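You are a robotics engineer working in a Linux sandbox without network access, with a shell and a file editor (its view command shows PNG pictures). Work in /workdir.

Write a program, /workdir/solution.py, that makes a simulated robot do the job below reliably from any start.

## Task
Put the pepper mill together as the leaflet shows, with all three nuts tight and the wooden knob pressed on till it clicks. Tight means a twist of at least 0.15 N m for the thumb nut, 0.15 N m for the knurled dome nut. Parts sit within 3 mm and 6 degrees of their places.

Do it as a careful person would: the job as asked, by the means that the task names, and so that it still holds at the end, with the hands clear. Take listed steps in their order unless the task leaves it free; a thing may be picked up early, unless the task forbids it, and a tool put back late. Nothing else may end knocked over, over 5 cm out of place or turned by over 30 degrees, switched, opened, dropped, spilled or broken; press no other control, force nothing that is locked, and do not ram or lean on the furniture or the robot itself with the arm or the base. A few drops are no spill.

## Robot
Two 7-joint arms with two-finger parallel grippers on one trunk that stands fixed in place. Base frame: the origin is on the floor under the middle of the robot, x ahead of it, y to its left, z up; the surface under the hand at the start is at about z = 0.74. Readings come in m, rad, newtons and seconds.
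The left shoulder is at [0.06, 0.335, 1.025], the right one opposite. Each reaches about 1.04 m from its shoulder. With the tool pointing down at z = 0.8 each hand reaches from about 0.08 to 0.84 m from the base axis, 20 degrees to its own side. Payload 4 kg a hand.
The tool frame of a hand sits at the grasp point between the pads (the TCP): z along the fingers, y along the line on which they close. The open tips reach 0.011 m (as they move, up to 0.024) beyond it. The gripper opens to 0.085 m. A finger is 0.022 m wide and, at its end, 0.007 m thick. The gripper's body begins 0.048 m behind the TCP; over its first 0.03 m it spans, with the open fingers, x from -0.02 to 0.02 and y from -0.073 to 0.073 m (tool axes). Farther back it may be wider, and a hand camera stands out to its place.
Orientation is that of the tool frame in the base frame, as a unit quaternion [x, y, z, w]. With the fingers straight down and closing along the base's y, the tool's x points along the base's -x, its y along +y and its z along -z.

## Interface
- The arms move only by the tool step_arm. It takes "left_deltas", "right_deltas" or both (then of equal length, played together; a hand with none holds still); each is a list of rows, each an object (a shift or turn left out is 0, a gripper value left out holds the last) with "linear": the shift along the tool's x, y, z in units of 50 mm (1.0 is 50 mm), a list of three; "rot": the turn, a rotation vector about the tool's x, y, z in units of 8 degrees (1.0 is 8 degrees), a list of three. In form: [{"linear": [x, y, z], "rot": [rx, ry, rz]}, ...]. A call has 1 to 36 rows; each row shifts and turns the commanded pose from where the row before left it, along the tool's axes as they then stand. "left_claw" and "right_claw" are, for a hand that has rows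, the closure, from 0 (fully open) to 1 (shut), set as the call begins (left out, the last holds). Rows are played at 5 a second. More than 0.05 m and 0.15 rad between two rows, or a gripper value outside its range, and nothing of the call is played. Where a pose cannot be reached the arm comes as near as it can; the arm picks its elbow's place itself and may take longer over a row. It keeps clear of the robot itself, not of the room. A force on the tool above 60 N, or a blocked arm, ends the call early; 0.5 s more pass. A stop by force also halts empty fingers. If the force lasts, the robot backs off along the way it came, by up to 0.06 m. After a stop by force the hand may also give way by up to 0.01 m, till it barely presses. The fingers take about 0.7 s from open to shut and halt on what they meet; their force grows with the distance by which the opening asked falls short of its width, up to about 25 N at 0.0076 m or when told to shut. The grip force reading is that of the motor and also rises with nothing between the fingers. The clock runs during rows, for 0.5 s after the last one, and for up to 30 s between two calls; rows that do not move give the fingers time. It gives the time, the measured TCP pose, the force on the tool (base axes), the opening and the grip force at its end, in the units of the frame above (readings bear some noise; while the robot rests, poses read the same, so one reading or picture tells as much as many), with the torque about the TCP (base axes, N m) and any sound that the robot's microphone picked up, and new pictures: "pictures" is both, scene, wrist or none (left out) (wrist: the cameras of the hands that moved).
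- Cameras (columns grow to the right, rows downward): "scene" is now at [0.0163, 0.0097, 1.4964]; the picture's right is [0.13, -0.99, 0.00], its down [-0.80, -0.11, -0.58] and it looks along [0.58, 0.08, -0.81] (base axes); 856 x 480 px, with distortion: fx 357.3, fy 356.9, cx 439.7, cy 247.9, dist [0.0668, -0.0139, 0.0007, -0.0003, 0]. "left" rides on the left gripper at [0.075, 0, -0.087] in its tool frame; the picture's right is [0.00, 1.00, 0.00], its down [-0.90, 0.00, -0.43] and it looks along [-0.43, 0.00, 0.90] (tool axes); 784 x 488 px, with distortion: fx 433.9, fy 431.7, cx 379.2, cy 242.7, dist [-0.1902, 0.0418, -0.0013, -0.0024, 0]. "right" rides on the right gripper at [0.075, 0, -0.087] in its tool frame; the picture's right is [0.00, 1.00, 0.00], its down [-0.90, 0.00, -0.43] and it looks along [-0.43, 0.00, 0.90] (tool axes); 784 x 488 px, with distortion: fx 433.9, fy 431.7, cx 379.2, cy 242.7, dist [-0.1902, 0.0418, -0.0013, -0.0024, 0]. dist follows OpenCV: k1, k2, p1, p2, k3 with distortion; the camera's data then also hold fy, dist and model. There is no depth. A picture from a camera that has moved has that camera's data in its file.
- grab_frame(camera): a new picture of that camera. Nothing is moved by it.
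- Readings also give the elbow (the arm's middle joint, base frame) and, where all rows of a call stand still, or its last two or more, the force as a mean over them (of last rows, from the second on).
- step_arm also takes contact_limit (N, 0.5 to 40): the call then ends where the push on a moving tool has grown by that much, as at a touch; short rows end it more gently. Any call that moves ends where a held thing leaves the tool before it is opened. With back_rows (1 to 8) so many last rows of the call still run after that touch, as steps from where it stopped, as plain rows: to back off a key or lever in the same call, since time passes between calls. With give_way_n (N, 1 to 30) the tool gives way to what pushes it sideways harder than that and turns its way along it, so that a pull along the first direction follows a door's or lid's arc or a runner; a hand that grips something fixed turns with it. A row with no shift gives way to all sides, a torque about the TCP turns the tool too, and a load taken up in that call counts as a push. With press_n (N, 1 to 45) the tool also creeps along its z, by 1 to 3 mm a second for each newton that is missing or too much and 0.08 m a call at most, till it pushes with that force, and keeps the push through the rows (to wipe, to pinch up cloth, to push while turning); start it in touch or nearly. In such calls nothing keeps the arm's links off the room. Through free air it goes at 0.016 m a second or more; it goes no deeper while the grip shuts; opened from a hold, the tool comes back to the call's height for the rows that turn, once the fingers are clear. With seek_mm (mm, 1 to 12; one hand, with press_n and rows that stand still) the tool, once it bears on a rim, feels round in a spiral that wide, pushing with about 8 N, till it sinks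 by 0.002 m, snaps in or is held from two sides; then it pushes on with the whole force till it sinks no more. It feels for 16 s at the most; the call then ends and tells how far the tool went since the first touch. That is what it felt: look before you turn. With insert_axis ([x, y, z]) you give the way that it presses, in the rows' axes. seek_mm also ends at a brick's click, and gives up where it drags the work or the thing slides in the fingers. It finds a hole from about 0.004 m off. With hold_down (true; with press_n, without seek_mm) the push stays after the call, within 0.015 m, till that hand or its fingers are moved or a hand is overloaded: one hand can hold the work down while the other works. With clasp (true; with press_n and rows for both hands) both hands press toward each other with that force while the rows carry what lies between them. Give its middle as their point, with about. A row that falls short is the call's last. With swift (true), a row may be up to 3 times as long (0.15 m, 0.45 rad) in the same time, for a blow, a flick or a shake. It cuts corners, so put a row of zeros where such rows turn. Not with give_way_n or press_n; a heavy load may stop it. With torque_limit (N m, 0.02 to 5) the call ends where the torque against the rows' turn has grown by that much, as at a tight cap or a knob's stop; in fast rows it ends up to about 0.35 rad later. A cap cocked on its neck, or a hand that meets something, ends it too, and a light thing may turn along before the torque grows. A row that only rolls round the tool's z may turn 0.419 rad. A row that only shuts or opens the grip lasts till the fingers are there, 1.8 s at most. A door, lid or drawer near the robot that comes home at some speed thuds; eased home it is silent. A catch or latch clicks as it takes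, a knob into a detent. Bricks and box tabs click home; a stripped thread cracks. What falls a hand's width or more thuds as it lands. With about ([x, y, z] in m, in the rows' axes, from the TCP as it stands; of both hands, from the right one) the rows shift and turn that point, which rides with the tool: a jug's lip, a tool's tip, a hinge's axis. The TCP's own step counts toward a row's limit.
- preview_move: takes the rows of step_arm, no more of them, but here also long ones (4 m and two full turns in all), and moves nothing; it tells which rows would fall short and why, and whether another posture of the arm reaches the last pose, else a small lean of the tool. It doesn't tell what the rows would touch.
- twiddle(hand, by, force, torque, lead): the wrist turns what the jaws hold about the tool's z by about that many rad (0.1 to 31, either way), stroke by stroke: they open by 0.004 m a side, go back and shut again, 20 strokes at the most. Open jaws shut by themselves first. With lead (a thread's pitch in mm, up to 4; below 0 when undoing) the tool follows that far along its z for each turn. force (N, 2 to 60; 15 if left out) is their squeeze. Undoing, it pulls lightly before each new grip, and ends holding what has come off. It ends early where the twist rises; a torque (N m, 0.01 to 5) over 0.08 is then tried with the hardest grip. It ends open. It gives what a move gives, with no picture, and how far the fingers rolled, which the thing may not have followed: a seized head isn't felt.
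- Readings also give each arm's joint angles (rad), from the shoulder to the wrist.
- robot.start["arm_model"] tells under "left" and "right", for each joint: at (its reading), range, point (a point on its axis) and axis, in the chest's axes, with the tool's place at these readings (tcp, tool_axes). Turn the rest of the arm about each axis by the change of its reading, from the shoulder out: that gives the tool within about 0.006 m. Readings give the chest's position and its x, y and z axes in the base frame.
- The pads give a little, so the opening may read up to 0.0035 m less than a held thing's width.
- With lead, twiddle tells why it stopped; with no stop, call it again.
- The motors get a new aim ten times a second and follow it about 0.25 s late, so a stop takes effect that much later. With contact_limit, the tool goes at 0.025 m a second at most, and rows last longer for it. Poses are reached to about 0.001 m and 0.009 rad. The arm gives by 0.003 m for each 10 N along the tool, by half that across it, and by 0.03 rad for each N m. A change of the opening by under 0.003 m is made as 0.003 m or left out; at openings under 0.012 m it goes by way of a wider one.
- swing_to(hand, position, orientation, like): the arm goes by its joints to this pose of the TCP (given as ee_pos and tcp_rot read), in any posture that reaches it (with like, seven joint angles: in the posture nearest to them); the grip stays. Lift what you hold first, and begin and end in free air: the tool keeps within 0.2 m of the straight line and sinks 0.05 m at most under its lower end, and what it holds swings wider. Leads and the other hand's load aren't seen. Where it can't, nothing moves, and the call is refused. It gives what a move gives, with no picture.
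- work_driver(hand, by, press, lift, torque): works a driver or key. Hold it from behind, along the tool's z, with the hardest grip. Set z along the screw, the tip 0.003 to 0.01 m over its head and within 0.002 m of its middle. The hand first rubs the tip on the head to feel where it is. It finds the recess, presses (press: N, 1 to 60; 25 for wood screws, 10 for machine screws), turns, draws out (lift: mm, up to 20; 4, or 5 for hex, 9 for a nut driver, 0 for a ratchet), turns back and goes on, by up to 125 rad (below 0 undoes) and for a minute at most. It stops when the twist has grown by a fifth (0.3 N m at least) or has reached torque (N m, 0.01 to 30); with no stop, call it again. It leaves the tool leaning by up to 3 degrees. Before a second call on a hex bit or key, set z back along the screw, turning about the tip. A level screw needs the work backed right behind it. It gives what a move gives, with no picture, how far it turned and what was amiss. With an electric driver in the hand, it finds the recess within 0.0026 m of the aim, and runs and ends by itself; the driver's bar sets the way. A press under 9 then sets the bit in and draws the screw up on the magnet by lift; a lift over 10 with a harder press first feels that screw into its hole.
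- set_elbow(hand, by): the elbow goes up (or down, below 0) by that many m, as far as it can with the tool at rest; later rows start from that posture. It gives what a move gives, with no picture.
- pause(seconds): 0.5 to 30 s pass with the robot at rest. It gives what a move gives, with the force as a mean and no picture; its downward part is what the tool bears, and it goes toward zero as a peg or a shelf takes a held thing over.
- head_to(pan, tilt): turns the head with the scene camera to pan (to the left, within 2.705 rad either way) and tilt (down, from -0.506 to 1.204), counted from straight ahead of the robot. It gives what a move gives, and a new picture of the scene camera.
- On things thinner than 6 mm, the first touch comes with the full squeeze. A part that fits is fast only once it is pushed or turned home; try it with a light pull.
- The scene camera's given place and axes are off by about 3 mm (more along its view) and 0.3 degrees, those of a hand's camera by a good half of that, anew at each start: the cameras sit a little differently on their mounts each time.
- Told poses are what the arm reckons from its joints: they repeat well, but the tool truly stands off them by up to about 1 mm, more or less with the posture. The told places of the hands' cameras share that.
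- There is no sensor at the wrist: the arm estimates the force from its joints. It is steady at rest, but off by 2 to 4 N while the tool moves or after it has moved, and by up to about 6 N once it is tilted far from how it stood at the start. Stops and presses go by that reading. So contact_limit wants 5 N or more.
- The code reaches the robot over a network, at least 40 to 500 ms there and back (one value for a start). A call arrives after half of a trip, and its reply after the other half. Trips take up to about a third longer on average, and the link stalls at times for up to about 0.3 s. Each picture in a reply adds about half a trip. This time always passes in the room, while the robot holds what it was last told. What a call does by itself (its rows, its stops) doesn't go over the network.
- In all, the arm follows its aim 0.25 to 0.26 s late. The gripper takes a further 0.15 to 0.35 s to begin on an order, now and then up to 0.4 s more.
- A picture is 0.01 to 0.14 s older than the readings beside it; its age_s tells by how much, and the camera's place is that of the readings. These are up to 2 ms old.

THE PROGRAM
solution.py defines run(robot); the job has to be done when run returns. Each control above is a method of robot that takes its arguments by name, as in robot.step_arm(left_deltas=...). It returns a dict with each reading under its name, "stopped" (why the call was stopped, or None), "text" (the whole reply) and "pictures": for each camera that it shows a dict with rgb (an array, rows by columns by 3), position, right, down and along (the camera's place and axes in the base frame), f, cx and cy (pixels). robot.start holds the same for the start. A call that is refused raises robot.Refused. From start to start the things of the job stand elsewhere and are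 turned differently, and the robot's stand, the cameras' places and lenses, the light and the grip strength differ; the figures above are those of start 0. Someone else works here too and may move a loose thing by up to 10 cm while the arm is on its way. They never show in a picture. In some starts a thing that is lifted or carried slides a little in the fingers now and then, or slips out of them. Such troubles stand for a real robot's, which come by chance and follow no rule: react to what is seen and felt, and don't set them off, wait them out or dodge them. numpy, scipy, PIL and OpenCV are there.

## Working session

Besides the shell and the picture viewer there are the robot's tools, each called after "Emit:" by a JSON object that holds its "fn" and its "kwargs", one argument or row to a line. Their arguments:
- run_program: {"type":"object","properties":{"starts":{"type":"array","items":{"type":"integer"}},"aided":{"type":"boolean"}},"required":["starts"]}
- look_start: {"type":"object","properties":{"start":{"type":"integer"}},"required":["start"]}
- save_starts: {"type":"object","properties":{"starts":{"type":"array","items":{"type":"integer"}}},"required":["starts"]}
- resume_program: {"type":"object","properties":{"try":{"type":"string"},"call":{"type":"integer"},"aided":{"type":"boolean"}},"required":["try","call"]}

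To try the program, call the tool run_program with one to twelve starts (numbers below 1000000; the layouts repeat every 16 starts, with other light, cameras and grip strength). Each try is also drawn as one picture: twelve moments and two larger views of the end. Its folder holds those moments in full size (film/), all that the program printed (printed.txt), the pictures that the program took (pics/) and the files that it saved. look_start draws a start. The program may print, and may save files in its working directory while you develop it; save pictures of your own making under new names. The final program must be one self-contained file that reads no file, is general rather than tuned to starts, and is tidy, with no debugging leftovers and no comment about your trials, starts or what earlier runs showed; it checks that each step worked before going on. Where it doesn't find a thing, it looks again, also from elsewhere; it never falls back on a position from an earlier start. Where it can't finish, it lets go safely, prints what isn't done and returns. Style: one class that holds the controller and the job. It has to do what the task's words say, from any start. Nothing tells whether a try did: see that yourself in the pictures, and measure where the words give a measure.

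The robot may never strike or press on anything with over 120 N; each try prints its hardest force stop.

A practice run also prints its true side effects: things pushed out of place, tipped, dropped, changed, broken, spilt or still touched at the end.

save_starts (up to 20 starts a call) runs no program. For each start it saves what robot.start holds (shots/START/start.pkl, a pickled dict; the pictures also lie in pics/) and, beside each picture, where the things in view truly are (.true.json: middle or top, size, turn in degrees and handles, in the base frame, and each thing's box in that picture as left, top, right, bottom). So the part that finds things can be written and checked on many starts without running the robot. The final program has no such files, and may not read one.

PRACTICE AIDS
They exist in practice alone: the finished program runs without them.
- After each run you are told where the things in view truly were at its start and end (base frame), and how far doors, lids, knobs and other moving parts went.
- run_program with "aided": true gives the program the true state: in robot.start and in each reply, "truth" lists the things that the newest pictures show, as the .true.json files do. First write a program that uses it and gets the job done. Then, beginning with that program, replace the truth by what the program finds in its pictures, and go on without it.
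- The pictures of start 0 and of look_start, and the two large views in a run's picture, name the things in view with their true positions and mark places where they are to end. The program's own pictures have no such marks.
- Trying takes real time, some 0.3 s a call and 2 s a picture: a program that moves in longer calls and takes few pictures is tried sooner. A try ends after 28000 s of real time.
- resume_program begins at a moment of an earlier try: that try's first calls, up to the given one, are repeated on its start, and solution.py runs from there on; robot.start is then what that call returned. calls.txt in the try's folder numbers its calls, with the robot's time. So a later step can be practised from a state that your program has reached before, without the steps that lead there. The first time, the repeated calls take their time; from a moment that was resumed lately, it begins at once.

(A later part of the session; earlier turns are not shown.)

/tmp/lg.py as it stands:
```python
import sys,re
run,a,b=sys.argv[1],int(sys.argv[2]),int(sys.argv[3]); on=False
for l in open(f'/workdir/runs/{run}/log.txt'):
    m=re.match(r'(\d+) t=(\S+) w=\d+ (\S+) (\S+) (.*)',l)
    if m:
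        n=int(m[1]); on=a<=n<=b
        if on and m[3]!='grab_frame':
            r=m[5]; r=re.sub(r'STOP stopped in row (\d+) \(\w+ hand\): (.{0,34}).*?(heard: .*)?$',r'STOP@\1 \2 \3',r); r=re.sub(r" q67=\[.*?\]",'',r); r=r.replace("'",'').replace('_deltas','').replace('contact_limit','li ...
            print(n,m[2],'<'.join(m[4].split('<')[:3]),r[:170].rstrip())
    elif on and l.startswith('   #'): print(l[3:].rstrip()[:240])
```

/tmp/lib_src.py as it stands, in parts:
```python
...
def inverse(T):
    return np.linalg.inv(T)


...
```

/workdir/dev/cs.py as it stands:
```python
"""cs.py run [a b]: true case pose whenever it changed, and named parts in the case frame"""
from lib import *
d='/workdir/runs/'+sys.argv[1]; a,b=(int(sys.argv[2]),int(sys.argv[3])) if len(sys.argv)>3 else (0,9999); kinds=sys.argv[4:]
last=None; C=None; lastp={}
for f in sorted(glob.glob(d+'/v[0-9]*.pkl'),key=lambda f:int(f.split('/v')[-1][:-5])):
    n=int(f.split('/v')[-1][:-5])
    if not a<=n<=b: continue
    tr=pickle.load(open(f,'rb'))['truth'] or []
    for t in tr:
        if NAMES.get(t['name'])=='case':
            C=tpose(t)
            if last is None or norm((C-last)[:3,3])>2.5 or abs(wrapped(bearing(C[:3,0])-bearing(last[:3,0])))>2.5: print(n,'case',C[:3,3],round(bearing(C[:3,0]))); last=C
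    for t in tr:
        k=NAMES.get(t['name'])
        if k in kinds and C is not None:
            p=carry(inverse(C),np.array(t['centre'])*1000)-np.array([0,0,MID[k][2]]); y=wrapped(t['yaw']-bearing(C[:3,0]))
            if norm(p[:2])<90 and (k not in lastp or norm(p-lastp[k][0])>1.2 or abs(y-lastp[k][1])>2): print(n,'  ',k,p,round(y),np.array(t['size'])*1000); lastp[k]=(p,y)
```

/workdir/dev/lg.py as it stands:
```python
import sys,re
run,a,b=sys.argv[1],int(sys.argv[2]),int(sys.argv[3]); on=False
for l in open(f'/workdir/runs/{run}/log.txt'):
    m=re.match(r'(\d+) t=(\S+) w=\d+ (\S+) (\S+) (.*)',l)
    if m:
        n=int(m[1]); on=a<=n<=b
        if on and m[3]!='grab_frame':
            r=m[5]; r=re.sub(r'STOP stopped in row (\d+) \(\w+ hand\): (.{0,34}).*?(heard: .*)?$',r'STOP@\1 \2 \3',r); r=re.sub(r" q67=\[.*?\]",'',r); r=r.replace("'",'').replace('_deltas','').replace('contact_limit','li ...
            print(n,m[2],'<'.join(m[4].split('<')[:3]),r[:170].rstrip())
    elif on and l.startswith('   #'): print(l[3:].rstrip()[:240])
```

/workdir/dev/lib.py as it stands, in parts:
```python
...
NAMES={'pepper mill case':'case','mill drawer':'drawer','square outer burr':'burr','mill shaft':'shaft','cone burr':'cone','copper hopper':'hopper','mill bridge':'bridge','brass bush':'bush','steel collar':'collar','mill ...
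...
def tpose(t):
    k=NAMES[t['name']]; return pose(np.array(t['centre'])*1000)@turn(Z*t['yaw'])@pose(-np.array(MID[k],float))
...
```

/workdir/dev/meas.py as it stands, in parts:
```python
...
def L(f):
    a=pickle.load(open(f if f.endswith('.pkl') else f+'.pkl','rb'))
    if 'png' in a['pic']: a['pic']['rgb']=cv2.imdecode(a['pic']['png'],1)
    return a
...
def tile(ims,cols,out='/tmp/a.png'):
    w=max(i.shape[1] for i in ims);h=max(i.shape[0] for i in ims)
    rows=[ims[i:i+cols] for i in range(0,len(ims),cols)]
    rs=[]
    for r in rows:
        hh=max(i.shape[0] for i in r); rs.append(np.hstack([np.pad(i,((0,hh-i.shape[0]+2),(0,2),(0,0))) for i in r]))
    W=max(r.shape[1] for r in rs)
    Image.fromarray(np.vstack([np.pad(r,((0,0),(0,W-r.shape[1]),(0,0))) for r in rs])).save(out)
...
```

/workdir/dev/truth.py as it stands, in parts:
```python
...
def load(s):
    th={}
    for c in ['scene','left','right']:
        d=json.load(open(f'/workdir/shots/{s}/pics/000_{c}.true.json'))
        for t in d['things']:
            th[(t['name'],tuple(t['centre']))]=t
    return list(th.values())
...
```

View /workdir/runs/016_start47/film.png

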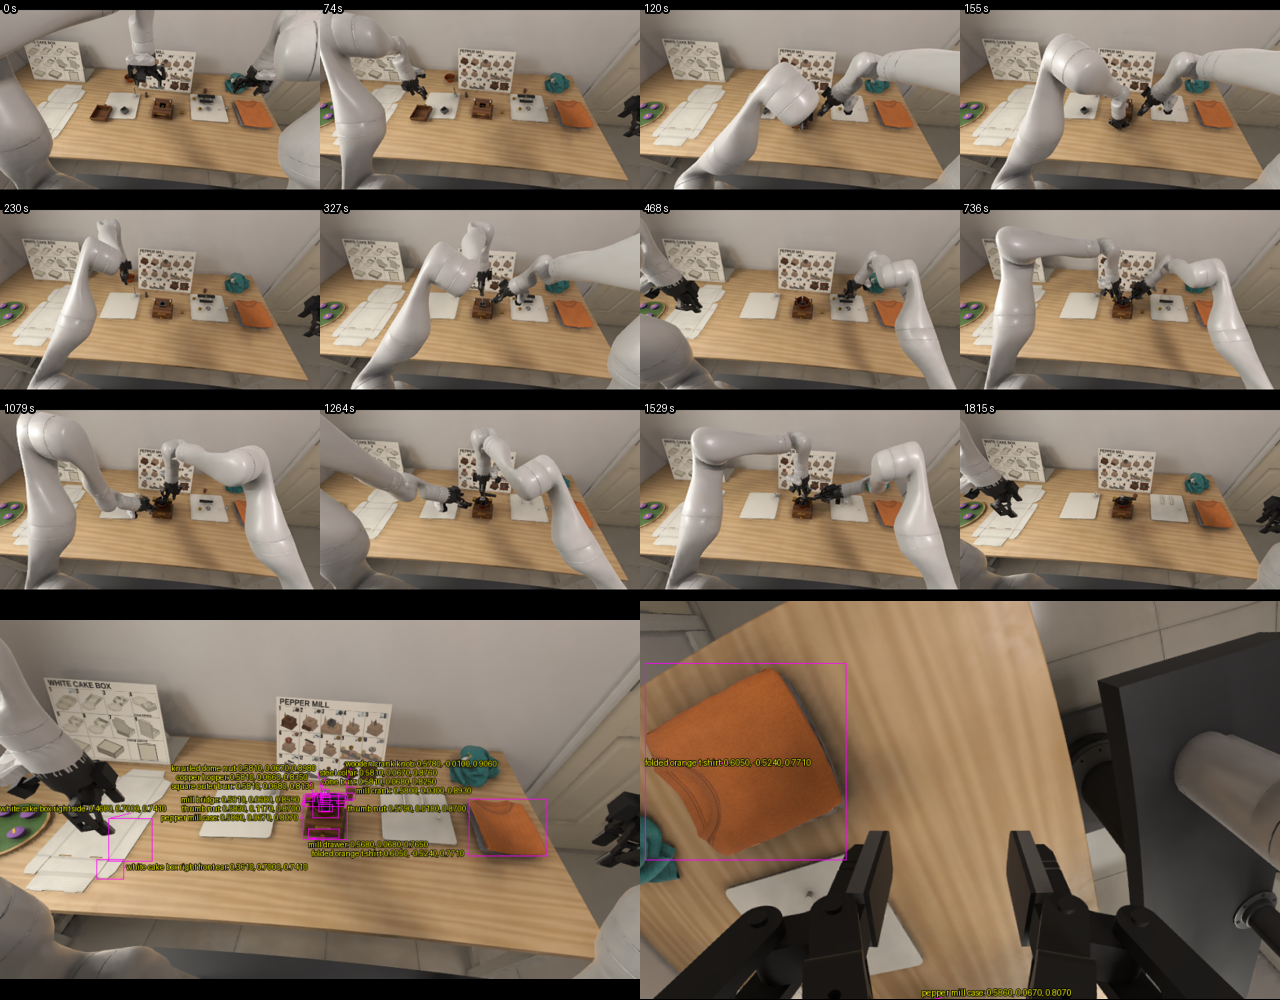

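```bash
cd /workdir && for s in 32 34 44 47 37; do echo "== $s"; python3 dev/lg.py 016_start$s 55 90 | grep -A1 -E "push_drawer" | grep -v "^--" | cut -c1-170 | tail -9;  dev/py cs.py 016_start$s 55 300 drawer | tail -5; done
```

```text
== 32
70 133.1 travel<watch<push_drawer {right: 16, right_claw: 0.0} r:[444.2, -42.4, 913.3] F[-1.6, -1.0, -0.2] g85.2/0.0
# gauge drawer case 0.79 d[ 0.3  0.8 -0.4] -0.0 | drawer 0.65 [   0.9 -107.6    1.2] lean[7.5 0. ] y-0.3
73 137.4 steer<push_drawer<assemble {left: 9, lim: 6.0} l:[409.6, 74.5, 774.6] F[1.0, -0.8, 2.1] g0.0/33.6
74 140.1 steer<push_drawer<assemble {left: 11, lim: 8} l:[464.1, 80.7, 774.0] F[-2.2, -0.2, -1.0] g0.0/33.6
75 141.5 steer<push_drawer<assemble {left: 4, lim: 8} l:[471.6, 82.0, 774.3] F[-1.4, 0.4, -0.1] g0.0/33.8
76 142.2 push_drawer<assemble<persist {left: 1} l:[457.3, 80.8, 778.5] F[1.9, -0.4, -1.0] g0.0/33.8
# gauge drawer case 0.80 d[ 1.4 -0.5 -0.3] -0.0 | drawer 0.60 [ -0.3 -56.5   8.9] lean[-0.9 -0. ] y-0.1
79 144.7 push_drawer<assemble<persist {left: 4} l:[459.3, 79.6, 834.2] F[-0.1, -0.7, 0.1] g0.0/33.6
# CHECKPOINT outer burr 79 cpu 106
57 case [558.04  92.39 739.5 ] -83
57    drawer [ -0.56 -81.58  11.5 ] 0 [102. 125.  34.]
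62    drawer [ -0.22 -62.48   9.5 ] -1 [102. 125.  34.]
66    drawer [  0.4  -65.58   7.5 ] -1 [102. 125.  34.]
77    drawer [  0.78 -13.23   8.5 ] -1 [102. 125.  34.]
== 34
66 142.5 travel<watch<push_drawer {right: 15, right_claw: 0.0} r:[437.2, -97.1, 914.4] F[0.8, 2.1, -2.6] g85.1/0.0
# gauge drawer case 0.76 d[ 0.5 -0.7 -0.3] -0.1 | drawer 0.65 [  -1.4 -107.9    0.8] lean[7.8 0.3] y-0.6
69 147.2 steer<push_drawer<assemble {left: 9, lim: 6.0} l:[423.0, 16.4, 774.2] F[1.4, 0.6, 0.8] g0.0/32.9
70 150.0 steer<push_drawer<assemble {left: 11, lim: 8} l:[477.2, 18.5, 775.0] F[-0.6, 0.8, 0.2] g0.0/31.0
71 151.4 steer<push_drawer<assemble {left: 4, lim: 8} l:[485.4, 18.9, 774.9] F[0.6, 0.8, 0.4] g0.0/32.2
72 152.2 push_drawer<assemble<persist {left: 1} l:[470.8, 18.3, 779.8] F[-0.2, 0.4, -1.1] g0.0/31.5
# gauge drawer case 0.78 d[ 0.3 -0.2  0.2] -0.0 | drawer 0.63 [ -0.6 -56.6   8.7] lean[-0.6 -0. ] y-0.3
75 155.2 push_drawer<assemble<persist {left: 4} l:[472.3, 17.5, 834.8] F[0.6, 0.1, 0.9] g0.0/32.2
# CHECKPOINT outer burr 75 cpu 106
58 case [572.01  25.65 739.5 ] -86
58    drawer [ -0.75 -63.11  12.5 ] 0 [102. 125.  34.]
62    drawer [ -0.89 -65.11   7.5 ] -1 [102. 125.  34.]
73    drawer [ -0.26 -13.03   8.5 ] 0 [102. 125.  34.]
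== 44
65 132.3 travel<watch<push_drawer {right: 15, right_claw: 0.0} r:[383.6, -86.4, 976.9] F[0.1, 0.3, -0.6] g85.3/0.2
# gauge drawer case 0.74 d[-0.2  0.3 -0.2] -0.2 | drawer 0.64 [   0.6 -108.4    0.5] lean[7.7 0.1] y-0.1
68 136.4 steer<push_drawer<assemble {left: 10, lim: 6.0} l:[374.9, 38.6, 774.6] F[-0.6, -0.5, 1.3] g0.0/26.9
69 139.1 steer<push_drawer<assemble {left: 11, lim: 8} l:[428.3, 38.2, 775.4] F[0.6, 0.2, 1.4] g0.0/26.5
70 140.7 steer<push_drawer<assemble {left: 5, lim: 8} l:[436.1, 37.3, 774.4] F[0.1, 0.2, 0.7] g0.0/26.9
71 141.7 push_drawer<assemble<persist {left: 2} l:[420.8, 37.9, 781.0] F[1.5, -1.0, -0.7] g0.0/26.8
# gauge drawer case 0.73 d[-0.4 -0.2 -0.2] 0.1 | drawer 0.43 [  0.  -56.6   8.5] lean[-0.5  0. ] y0.0
74 144.9 push_drawer<assemble<persist {left: 4} l:[422.6, 38.4, 835.1] F[0.3, -0.2, -2.0] g0.0/27.0
# CHECKPOINT outer burr 74 cpu 110
57 case [525.   36.  739.5] -90
57    drawer [ -0.  -63.   12.5] 0 [102. 125.  34.]
61    drawer [ -0.  -66.    7.5] -1 [102. 125.  34.]
72    drawer [  1.  -15.    8.5] 0 [102. 125.  34.]
== 47
66 150.5 travel<watch<push_drawer {right: 16, right_claw: 0.0} r:[441.5, -52.4, 976.2] F[-0.6, 0.5, -1.7] g85.0/0.1
# gauge drawer case 0.74 d[ 0.2  0.6 -0.4] 0.0 | drawer 0.63 [   0.7 -108.3    0.7] lean[7.7 0.1] y0.6
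69 154.6 steer<push_drawer<assemble {left: 9, lim: 6.0} l:[431.0, 74.2, 774.8] F[1.3, 0.6, 1.9] g0.0/27.3
70 157.4 steer<push_drawer<assemble {left: 11, lim: 8} l:[486.0, 71.7, 774.6] F[-0.3, 0.0, 2.1] g0.0/26.5
71 158.9 steer<push_drawer<assemble {left: 4, lim: 8} l:[493.9, 71.7, 774.5] F[0.1, -0.8, 1.5] g0.0/27.3
72 159.8 push_drawer<assemble<persist {left: 1} l:[480.1, 72.1, 779.4] F[1.3, 0.9, 2.8] g0.0/26.3
# gauge drawer case 0.76 d[ 0.2  0.6 -0.1] 0.0 | drawer 0.28 [ -0.5 -56.1   9. ] lean[-0.9 -0. ] y-0.3
75 162.7 push_drawer<assemble<persist {left: 4} l:[482.7, 72.2, 834.8] F[0.4, -0.3, -0.5] g0.0/27.4
# CHECKPOINT outer burr 75 cpu 106
58 case [580.    67.17 739.5 ] -92
58    drawer [ -0.63 -63.06  10.5 ] 0 [102. 125.  34.]
62    drawer [ -0.56 -65.06   7.5 ] 0 [102. 125.  34.]
73    drawer [ -0.41 -12.02   8.5 ] 0 [102. 125.  34.]
== 37
79    drawer [  0.19 -80.33  11.5 ] 0 [102. 125.  34.]
80    drawer [  1.   -81.49  11.5 ] 0 [102. 125.  34.]
84    drawer [  1.17 -63.24  12.5 ] 0 [102. 125.  34.]
88    drawer [  0.82 -65.21   7.5 ] 1 [102. 125.  34.]
99    drawer [  0.99 -12.44   8.5 ] 0 [102. 125.  34.]
```

```bash
cd /workdir && ls start0 start0/pics shots/0 shots/0/pics 2>/dev/null | head -40; cat shots/0/pics/*scene.true.json | head -c 2500; ls dev; ls pics | head
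```

```text
shots/0:
pics
start.pkl

shots/0/pics:
000_left.json
000_left.png
000_left.true.json
000_right.json
000_right.png
000_right.true.json
000_scene.json
000_scene.png
000_scene.true.json

start0:
pics

start0/pics:
000_left.json
000_left.png
000_right.json
000_right.png
000_scene.json
000_scene.png
{"time_s": 0.0, "things": [{"name": "pepper mill case", "centre": [0.556, 0.093, 0.807], "size": [0.14, 0.13, 0.135], "yaw": -82.0, "tilt": 0, "foot_top_z": [0.74, 0.875], "box": [407, 212, 464, 268]}, {"name": "mill drawer", "centre": [0.49, 0.434, 0.765], "size": [0.102, 0.125, 0.034], "yaw": 15.0, "tilt": 0, "foot_top_z": [0.748, 0.782], "box": [264, 227, 323, 272]}, {"name": "square outer burr", "centre": [0.482, 0.286, 0.763], "size": [0.04, 0.04, 0.03], "yaw": 20.0, "tilt": 0, "foot_top_z": [0.748, 0.778], "box": [344, 246, 364, 269]}, {"name": "mill shaft", "centre": [0.648, 0.279, 0.803], "size": [0.01, 0.01, 0.109], "yaw": -99.0, "tilt": 0, "foot_top_z": [0.748, 0.857], "box": [366, 182, 374, 206]}, {"name": "cone burr", "centre": [0.702, 0.46, 0.769], "size": [0.028, 0.026, 0.042], "yaw": 162.0, "tilt": 0, "foot_top_z": [0.748, 0.79], "box": [309, 179, 322, 195]}, {"name": "copper hopper", "centre": [0.653, 0.38, 0.768], "size": [0.085, 0.083, 0.04], "yaw": -99.0, "tilt": 0, "foot_top_z": [0.748, 0.788], "box": [319, 185, 352, 215]}, {"name": "mill bridge", "centre": [0.687, -0.198, 0.76], "size": [0.126, 0.024, 0.008], "yaw": -90.0, "tilt": 0, "foot_top_z": [0.756, 0.764], "box": [526, 209, 575, 223]}, {"name": "brass bush", "centre": [0.539, -0.02, 0.748], "size": [0.023, 0.022, 0.017], "yaw": 118.0, "tilt": 0, "foot_top_z": [0.74, 0.757], "box": [474, 250, 484, 260]}, {"name": "steel collar", "centre": [0.575, -0.2, 0.752], "size": [0.034, 0.032, 0.008],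 "yaw": -90.0, "tilt": 0, "foot_top_z": [0.748, 0.756], "box": [544, 245, 559, 258]}, {"name": "mill crank", "centre": [0.635, -0.192, 0.769], "size": [0.097, 0.022, 0.026], "yaw": -90.0, "tilt": 0, "foot_top_z": [0.756, 0.782], "box": [530, 224, 568, 236]}, {"name": "thumb nut", "centre": [0.645, -0.086, 0.755], "size": [0.025, 0.025, 0.014], "yaw": -44.0, "tilt": 0, "foot_top_z": [0.748, 0.762], "box": [502, 220, 512, 229]}, {"name": "thumb nut", "centre": [0.587, -0.144, 0.755], "size": [0.025, 0.025, 0.014], "yaw": 100.0, "tilt": 0, "foot_top_z": [0.748, 0.762], "box": [524, 239, 535, 249]}, {"name": "knurled dome nut", "centre": [0.41, -0.046, 0.749], "size": [0.025, 0.025, 0.019], "yaw": -45.0, "tilt": 0, "foot_top_z": [0.74, 0.759], "box": [481, 297, 492, 309]}, {"name": "wooden crank knob", "centre": [0.696, 0.06, 0.757], "size": [0.03, 0.03, 0.034], "yaw": -33.0, "tilt": 0, "foot_top_z": [0.74, 0.774], "box": [449, 198, 460, 212]}, {"name": "ribbed white board", "centre": [0.595, -0.2,base.py
build.sh
bundle.py
collect.py
crops.py
cs.py
ct.py
drops.py
explore.py
fake.py
fin.py
fit0.py
fit1.py
gv.py
ht.py
lg.py
lib.py
meas.py
mont.py
mount.py
mt.py
pad0.py
pad1.py
pr.py
pt.py
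py
rec.py
recal.py
rg.py
seq.py
sets.py
stack.py
sub.py
sv.py
t1.py
t2.py
t_search.py
trace.py
truth.py
tune.py
```

View /workdir/start0/pics/000_left.png

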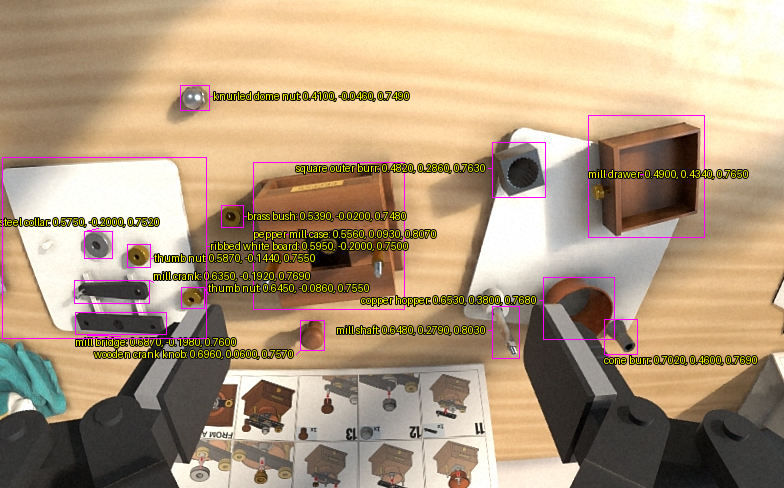

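```bash
cd /workdir && cat > /tmp/t.py <<'E'
from lib import *
for d in sorted(glob.glob('/workdir/runs/*')):
    fs=sorted(glob.glob(d+'/v[0-9]*.pkl'),key=lambda f:int(f.split('/v')[-1][:-5])); ys=[]
    for f in fs[20::9][:22]:
        tr=pickle.load(open(f,'rb')).get('truth') or []
        C=[tpose(t) for t in tr if NAMES.get(t['name'])=='case']; D=[tpose(t) for t in tr if NAMES.get(t['name'])=='drawer']
        if C and D:
            p=(inverse(C[0])@D[0])[:3,3]
            if -66<p[1]<-40 and abs(p[0])<5: ys.append(p[1])
    if ys: print(d.split('/')[-1],len(ys),np.round([np.mean(ys),min(ys),max(ys)],1))
E
timeout 500 dev/py /tmp/t.py; ls runs | head -50 | tr '\n' ' '
```

```text
006_start0 4 [-57.7 -57.7 -57.7]
008_start0 5 [-58.5 -58.7 -57.6]
009_start2 8 [-54.4 -54.4 -54.4]
012_start0 20 [-58.7 -58.7 -58.6]
012_start12 10 [-58.5 -58.5 -58.5]
012_start14 4 [-57.5 -57.6 -57.5]
012_start5 12 [-58.9 -58.9 -58.9]
014_start1 2 [-55.1 -55.1 -55.1]
014_start10 2 [-56.5 -56.5 -56.5]
014_start11 19 [-58.4 -58.4 -58.2]
014_start13 20 [-57.5 -57.5 -57.5]
014_start15 18 [-55.6 -55.6 -55.6]
014_start2 2 [-56.4 -56.4 -56.4]
014_start4 2 [-56.5 -56.5 -56.5]
014_start5 14 [-56.5 -56.5 -56.5]
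014_start6 17 [-59.  -59.9 -58.7]
014_start7 19 [-58.3 -58.4 -57.5]
014_start9 2 [-57.5 -57.5 -57.5]
016_start32 18 [-57.8 -58.7 -57.6]
016_start33 16 [-56.4 -57.  -55.6]
016_start34 16 [-58.  -58.5 -57.5]
016_start35 16 [-58.8 -58.9 -57.7]
016_start36 20 [-56.8 -57.5 -56.5]
016_start37 16 [-56.9 -56.9 -56.8]
016_start40 20 [-55.6 -56.5 -55.5]
016_start41 15 [-57.2 -57.5 -56.5]
016_start42 20 [-57.4 -57.5 -56.5]
016_start44 17 [-59.  -59.5 -58.5]
016_start46 20 [-56.8 -57.6 -56.5]
016_start47 18 [-56.6 -57.5 -56.5]
002_start0 003_start0 004_start0 005_start11 005_start12 005_start14 005_start9 006_start0 007_start0 008_start0 009_start17 009_start19 009_start2 009_start20 009_start21 009_start22 009_start24 009_start26 009_start28 009_start29 009_start31 009_start7 011_start0 012_start0 012_start1 012_start12 012_start14 012_start5 012_start8 013_start4 014_start1 014_start10 014_start11 014_start13 014_start15 014_start2 014_start3 014_start4 014_start5 014_start6 014_start7 014_start9 015_start0 015_start8 016_start32 016_start33 016_start34 016_start35 016_start36 016_start37 
```

```bash
cd /workdir && ls -la pics /tmp/*.png 2>/dev/null | head -40; ls runs/002_start0 runs/002_start0/pics | head -80 | tr '\n' ' '; sed -n 1,40p dev/stack.py
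```

```text
-rw-r--r-- 1 agent agent  537530 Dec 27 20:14 /tmp/a.png
-rw-r--r-- 1 agent agent 1090578 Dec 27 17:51 /tmp/b.png
-rw-r--r-- 1 agent agent  669654 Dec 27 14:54 /tmp/c.png
-rw-r--r-- 1 agent agent 2129451 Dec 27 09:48 /tmp/m0.png
-rw-r--r-- 1 agent agent 2125843 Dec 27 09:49 /tmp/m1.png
-rw-r--r-- 1 agent agent 2071080 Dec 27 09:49 /tmp/m2.png
-rw-r--r-- 1 agent agent 2204159 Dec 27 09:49 /tmp/m3.png
-rw-r--r-- 1 agent agent 2850066 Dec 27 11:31 /tmp/t_burr.png
-rw-r--r-- 1 agent agent 4151441 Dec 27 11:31 /tmp/t_case.png
-rw-r--r-- 1 agent agent 2307610 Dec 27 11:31 /tmp/t_cone.png

pics:
total 8
drwxr-xr-x 2 agent agent 4096 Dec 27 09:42 .
drwxr-xr-x 8 agent agent 4096 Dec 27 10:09 ..
runs/002_start0: calls.txt film film.png leaf0.pkl leaf0.png leaf1.pkl leaf1.png leaf2.pkl leaf2.png leaf3.pkl leaf3.png leaf4.pkl leaf4.png leaf5.pkl leaf5.png pics printed.txt solution.py  runs/002_start0/pics: 000_left.json 000_left.png 000_right.json 000_right.png 000_scene.json 000_scene.png 003_left.json 003_left.png 006_left.json 006_left.png 008_left.json 008_left.png 010_left.json 010_left.png 013_left.json 013_left.png 015_left.json 015_left.png import cv2,numpy as np,sys
ims=[cv2.imread(f) for f in sys.argv[1:]]
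ims=[i[:, :np.flatnonzero(i.max((0,2)))[-1]+1] for i in ims]; w=max(i.shape[1] for i in ims)
cv2.imwrite('/tmp/a.png',np.vstack([np.pad(i,((0,0),(0,w-i.shape[1]),(0,0))) for i in ims]))
```

```bash
cd /workdir && python3 -c "
import cv2,numpy as np
ims=[cv2.imread(f'runs/002_start0/leaf{i}.png') for i in range(6)]
print([i.shape for i in ims])
ims=[cv2.resize(i,(520,324),interpolation=cv2.INTER_AREA) for i in ims]
cv2.imwrite('/tmp/a.png',np.vstack([np.hstack(ims[:3]),np.hstack(ims[3:])]))"
```

```text
[(488, 784, 3), (488, 784, 3), (488, 784, 3), (488, 784, 3), (488, 784, 3), (488, 784, 3)]
```

View /tmp/a.png

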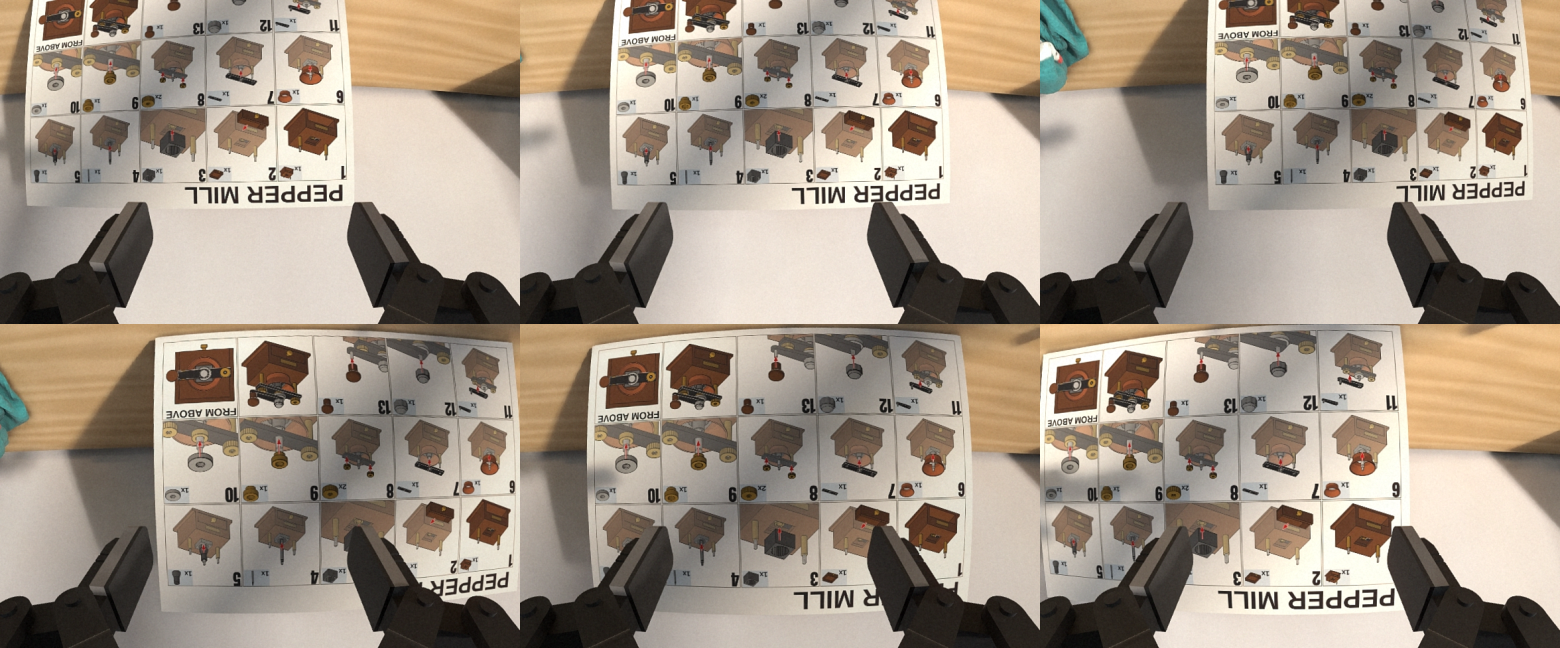

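```bash
cd /workdir && cat > /tmp/t.py <<'E'
from lib import *
out=[]
for i in (3,4,5):
    a=L(f'/workdir/runs/002_start0/leaf{i}.pkl'); pic=a['pic']; rgb=pic['rgb']
    K=np.array([[pic['f'],0,pic['cx']],[0,pic['fy'],pic['cy']],[0,0,1]])
    und=cv2.undistort(rgb,K,np.array(pic['dist'],float),None,K*[[.85],[.85],[1]]+[[0,0,57],[0,0,36],[0,0,0]])
    out.append(und)
tile(out,2)
E
dev/py /tmp/t.py; python3 -c "
import json;d=json.load(open('/workdir/shots/0/pics/000_scene.true.json'))
for t in d['things'][14:]: print(t)
print([k for k in d])"
```

```text
{'name': 'ribbed white board', 'centre': [0.595, -0.2, 0.75], 'size': [0.24, 0.24, 0.02], 'yaw': -90.0, 'tilt': 0, 'foot_top_z': [0.74, 0.76], 'box': [502, 207, 606, 294]}
['time_s', 'things']
```

View /tmp/a.png

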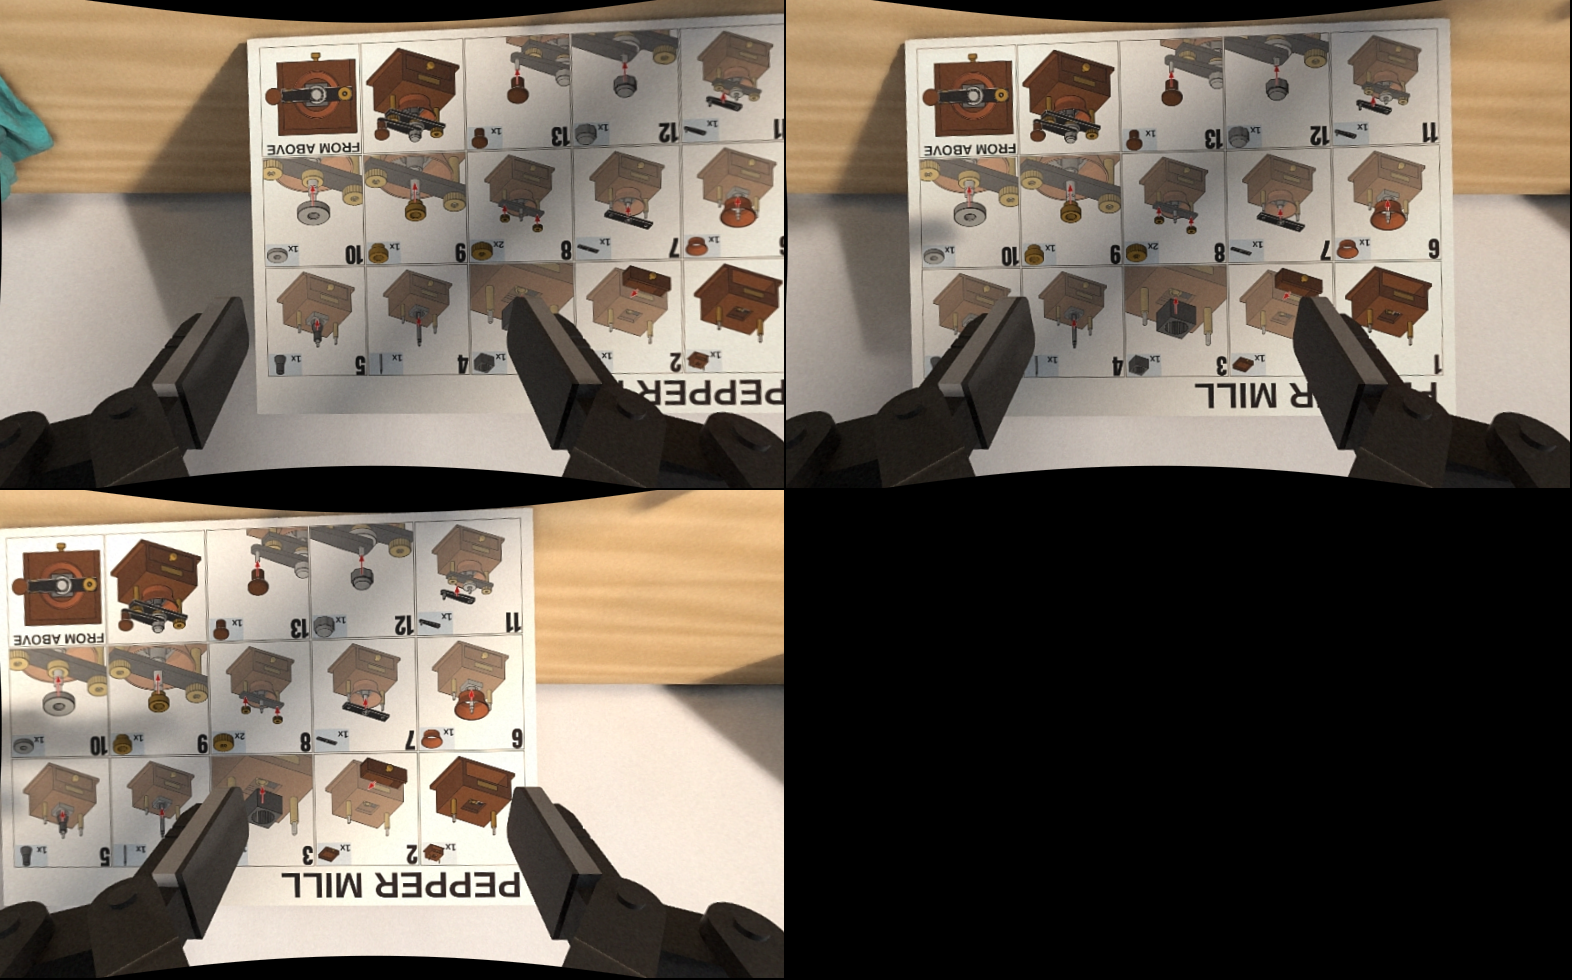

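```bash
cd /workdir && cat > /tmp/t.py <<'E'
from lib import *
out=[]
for i,(cx,cy) in ((3,(316,92)),(4,(972-786,94)),(5,(62,582-490))):
    a=L(f'/workdir/runs/002_start0/leaf{i}.pkl'); pic=a['pic']; rgb=pic['rgb']
    K=np.array([[pic['f'],0,pic['cx']],[0,pic['fy'],pic['cy']],[0,0,1]]); N=K*[[.85],[.85],[1]]+[[0,0,57],[0,0,36],[0,0,0]]
    k=6; S=np.array([[k,0,330-k*cx],[0,k,330-k*cy],[0,0,1]])
    m=cv2.initUndistortRectifyMap(K,np.array(pic['dist'],float),None,S@N,(660,660),cv2.CV_32FC1)
    im=cv2.remap(rgb,*m,cv2.INTER_CUBIC); out.append((255*(im/255.)**0.7).astype(np.uint8))
tile(out,3)
E
dev/py /tmp/t.py
```

```text
(no output)
```

View /tmp/a.png

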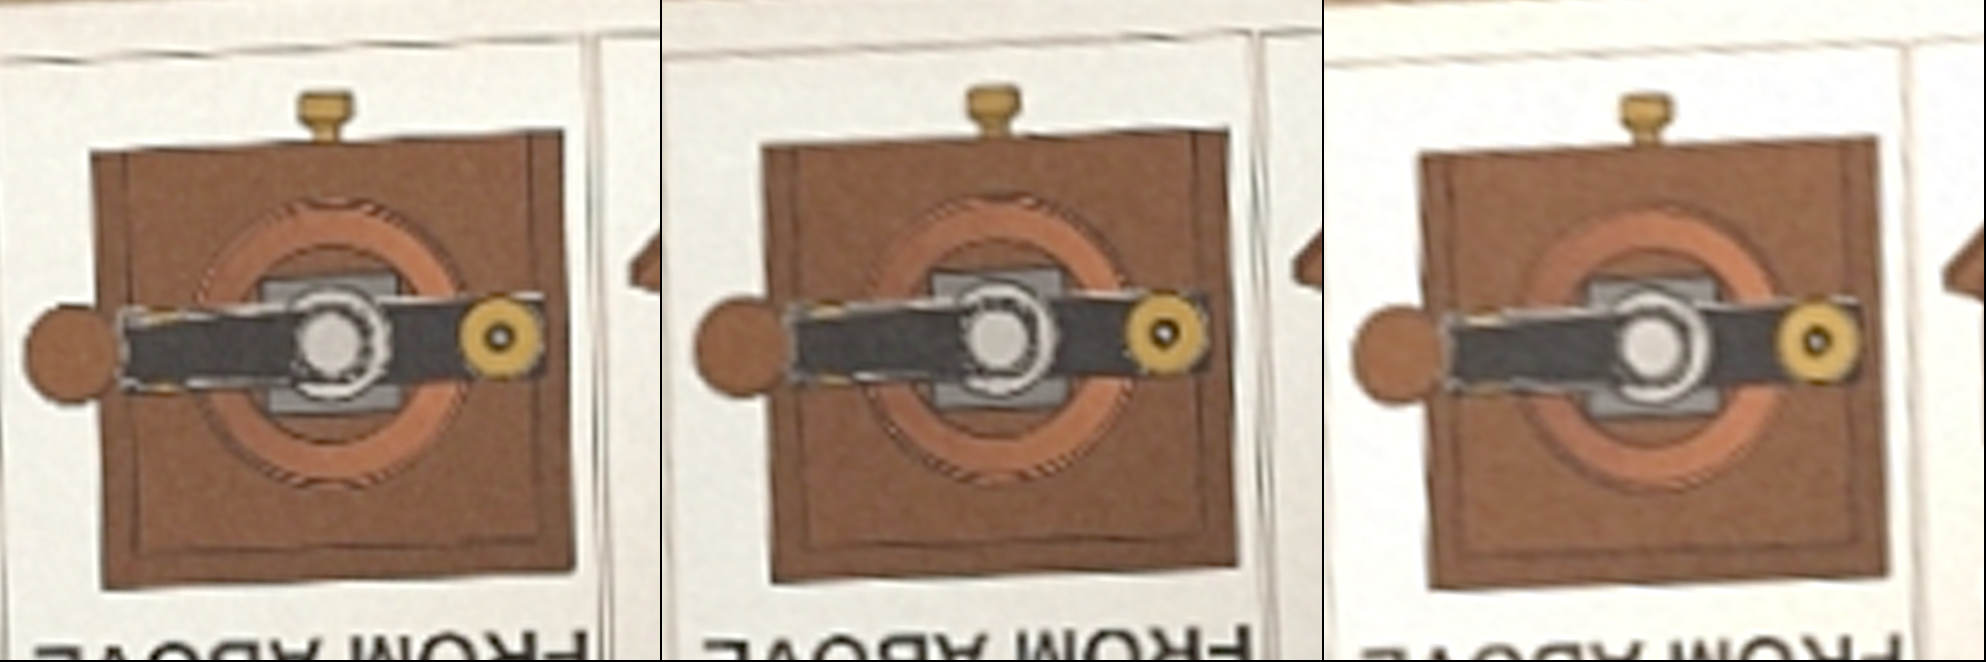

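```bash
cd /workdir && cat dev/rg.py; cat dev/gv.py | head -30; cat src/c_vision.py | sed -n 95,206p
```

```text
"""rg.py run n... : re-run the gauge on recorded views"""
from gv import *
def regauge(d,n):
    g=pickle.load(open(f'{d}/g{int(n):03d}.pkl','rb')); vs=gviews(d,g); sh=things_of(g)
    for v in vs: v.T=v.T0
    things=[(s,*b) for s,b in zip(sh,g['before'])]; poses,sup=gauged(vs,things); return g,vs,things,poses,sup
def text(g,vs,things,poses,sup):
    C=poses[0]; dd=inverse(things[0][1])@C; out=[f'case {sup[0]:.2f} d{dd[:3,3]} {bearing(dd[:3,0]):.1f} cam{carry(vs[1].T@inverse(vs[1].T0),carry(C,110*Z))-carry(C,110*Z)}']
    for n,th,T,u in zip(g['names']+['HELD'],things[1:],poses[1:],sup[1:]):
        l=inverse(C)@T; out.append(f'| {n} {u:.2f} {l[:3,3]} lean{turn_vector(swing(Z,l[:3,2]))[:2]} y{bearing(l[:3,0]):.1f}'+(f' d{carry(inverse(th[1]@th[2]),carry(T,th[2][:3,3]))}' if n=='HELD' else ''))
    return ' '.join(out)
if __name__=='__main__':
    np.set_printoptions(precision=1); d='/workdir/runs/'+sys.argv[1]; ims=[]
    for n in sys.argv[2:]:
        g,vs,things,poses,sup=r=regauge(d,n); print(n,g['name'],text(*r))
        for v in vs:
            box=None
            if 'ZOOM' in os.environ:
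                *c,r=map(float,os.environ['ZOOM'].split(',')); p=carry(poses[0],c); q=project(v,p); k=r*v.focal[0]/norm(p-v.T[:3,3]); box=(*(q-k),*(q+k))
            ims.append(label(overlay(v,[(t[0],T) for t,T in zip(things,poses)],int(os.environ.get('SIZE',500)),box=box,dots='RAW' not in os.environ),f"{n} {g['name']} {v.hand}"))
    tile(ims,int(os.environ.get('COLS',2)))
"""gv.py run n [n...] : overlay of gauge results -> /tmp/a.png ; env RAW=1 no dots, SIZE, ZOOM=x,y,z,r (case frame)"""
from lib import *
import os
def things_of(g):
    names=g['names']; sh=[mill_shape(tuple(o for o in g['fitted'] if o not in names))]+[SHAPES[STEPS[o].kind] for o in names]+([SHAPES[g['held']]] if g['held'] else [])
    return sh
def gviews(d,g):
    vs=[]
    for n,T in zip(g['ns'],g['cams']):
        f=glob.glob(f'{d}/v{n:03d}?.pkl')[0]; h={'l':'left','r':'right'}[f[-5]]; v=loadview(f,corr=g['mount'][h]); v.T0=v.T; v.T=T; v.screens+=[(SHAPES[k],P) for k,P in g['screens']]; v.hand=h; vs.append(v)
    return vs
if __name__=='__main__':
    d='/workdir/runs/'+sys.argv[1]; ims=[]
    for n in sys.argv[2:]:
        g=pickle.load(open(f'{d}/g{int(n):03d}.pkl','rb')); th=list(zip(things_of(g),g['poses']))
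        for v in gviews(d,g):
            box=None
            if 'ZOOM' in os.environ:
                *c,r=map(float,os.environ['ZOOM'].split(',')); p=carry(g['poses'][0],c); q=project(v,p); k=r*v.focal[0]/norm(p-v.T[:3,3]); box=(*(q-k),*(q+k))
            ims.append(label(overlay(v,th,int(os.environ.get('SIZE',600)),box=box,dots='RAW' not in os.environ),f"{n} {g['name']} {v.hand}"))
    tile(ims,int(os.environ.get('COLS',2)))
    before, here, after = across[:, :-4], across[:, 2:-2], across[:, 4:]
    clarity *= (here >= across[:, 1:-3]) & (here > across[:, 3:-1])
    rows = np.arange(len(pixels))
    best = (clarity * np.exp(-(offsets[2:-2] / reach) ** 2)).argmax(1)
    a, b, c = before[rows, best], here[rows, best], after[rows, best]
    return offsets[2 + best] + np.clip(0.5 * (c - a) / np.maximum(2 * b - a - c, 1e-6), -0.5, 0.5), clarity[rows, best]


def support(views, s, T, screens=(), slack=1.2):
    """The share of the shape's edges that the views bear out."""
    found = total = 0.0
    for view in views:
        index, weights = outline(view, s, T, screens)
        if len(index):
            offsets, clarity = nearest_edges(view, *in_picture(view, T, s.edges[index]), 2.0)
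            found += (weights * clarity * np.exp(-0.5 * (offsets / slack) ** 2)).sum()
            total += weights.sum()
    return found / max(total, 12.0)


def nudge(F, x):
    """The motion that turns about the frame F by x[3:6] and shifts along it by x[:3]."""
    return about(F, pose(x[:3]) @ turn(x[3:6]))


def adjust(views, layout, spread, reaches, screens=(), faith=1.0):
    """Finds the parameters x for which the shapes' edges best meet those in the views.

    layout(x) gives the (shape, pose) pairs and each view's camera pose; x is expected
    within spread of zero, and faith weighs the edges against that.
    """
    spread = np.asarray(spread, float)
    x = np.zeros(len(spread))
    for reach in reaches:
        things, cameras = layout(x)
        matches = []
        for v, view in enumerate(views):
            view = SimpleNamespace(**{**vars(view), "T": cameras[v]})
            for k, (s, T) in enumerate(things):
                index, weights = outline(view, s, T, [*screens, *things[:k], *things[k + 1:]])
                if len(index):
                    pixels, normals = in_picture(view, T, s.edges[index])
                    offsets, clarity = nearest_edges(view, pixels, normals, reach)
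                    matches.append((v, k, index, normals, (pixels * normals).sum(1) + offsets, weights * clarity))
        if not matches:
            break

        def misses(values):
            now, lenses = layout(values)
            return np.concatenate([
                (project(views[v], carry(now[k][1], now[k][0].edges[index, 0]), lenses[v]) * normals).sum(1) - aims
                for v, k, index, normals, aims, _ in matches])

        trust = faith * np.concatenate([m[-1] for m in matches])
        start = misses(x)
        slopes = np.stack([(misses(x + 0.01 * e) - start) * 100 for e in np.eye(len(x))], 1) * spread
        step = np.zeros(len(x))
        for _ in range(4):
            weights = trust / (1 + ((start + slopes @ step) / (0.4 * reach)) ** 2) ** 2 / max(1.0, reach / 2) ** 2
            information = slopes.T @ (slopes * weights[:, None]) + np.eye(len(x))
            step = -np.linalg.solve(information, slopes.T @ (weights * start) + x / spread)
        x = x + step * spread
    return x


def refine(views, s, T, spread, reaches, screens=(), F=None, faith=1.0):
    """The pose near T that fits the views; the spread is in the frame F, else about the shape's middle."""
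    cameras, F = [view.T for view in views], T @ pose(s.middle) if F is None else F
    x = adjust(views, lambda x: ([(s, nudge(F, x) @ T)], cameras), spread, reaches, screens, faith)
    return nudge(F, x) @ T


def edge_maps(view, slack):
    """For each of eight directions, how clear an edge lies within slack pixels."""
    gx, gy = view.slopes
    xx, xy, yy = (np.einsum("ijk,ijk->ij", a, b, dtype=np.float32) for a, b in ((gx, gx), (gx, gy), (gy, gy)))
    maps = []
    for a in np.arange(8) * np.pi / 8:
        c, s = np.float32(np.cos(a)), np.float32(np.sin(a))
        power = np.maximum(c * c * xx + 2 * c * s * xy + s * s * yy, 0)
        across, askew = np.sqrt(power), np.sqrt(np.maximum(xx + yy - power, 0))
        ratio = np.maximum(across - 1.5 * askew, 0) / view.faint
        crest = across / (cv2.dilate(across, np.ones((3, 3))) + 0.1)
        clarity = cv2.dilate(ratio ** 2 / (1 + ratio ** 2) * crest ** 2,
                             cv2.getStructuringElement(cv2.MORPH_ELLIPSE, (2 * slack - 1,) * 2))
        maps.append((255 * cv2.GaussianBlur(clarity, (0, 0), 0.7 * slack)).astype(np.uint8))
    return np.stack(maps)


def grid(spans, pitch):
    axes = [np.arange(-int(span / pitch), int(span / pitch) + 1) * pitch for span in spans]
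    return np.stack(np.meshgrid(*axes), -1).reshape(-1, len(spans))


def sweep(views, s, T, offsets, slack=2, screens=(), most=90):
    """How well the shape's edges meet those in the views when it is moved by each of the offsets."""
    found, total = np.zeros(len(offsets)), 0.0
    for view in views:
        index, weights = outline(view, s, T, screens, most)
        if len(index) < 6:
            continue
        normals = in_picture(view, T, s.edges[index])[1]
        ways = np.round(np.arctan2(normals[:, 1], normals[:, 0]) * 8 / np.pi).astype(int) % 8
        pixels = project(view, carry(T, s.edges[index, 0]) + offsets[:, None])
        u, v = np.moveaxis(np.clip(pixels + 1.5, 0, view.size + 1).astype(int), -1, 0)
        if slack not in view.responses:
            view.responses[slack] = np.pad(edge_maps(view, slack), ((0, 0), (1, 1), (1, 1)))
        found += view.responses[slack][ways, v, u] @ weights / 255
        total += weights.sum()
    return found / max(total, 12.0)
```

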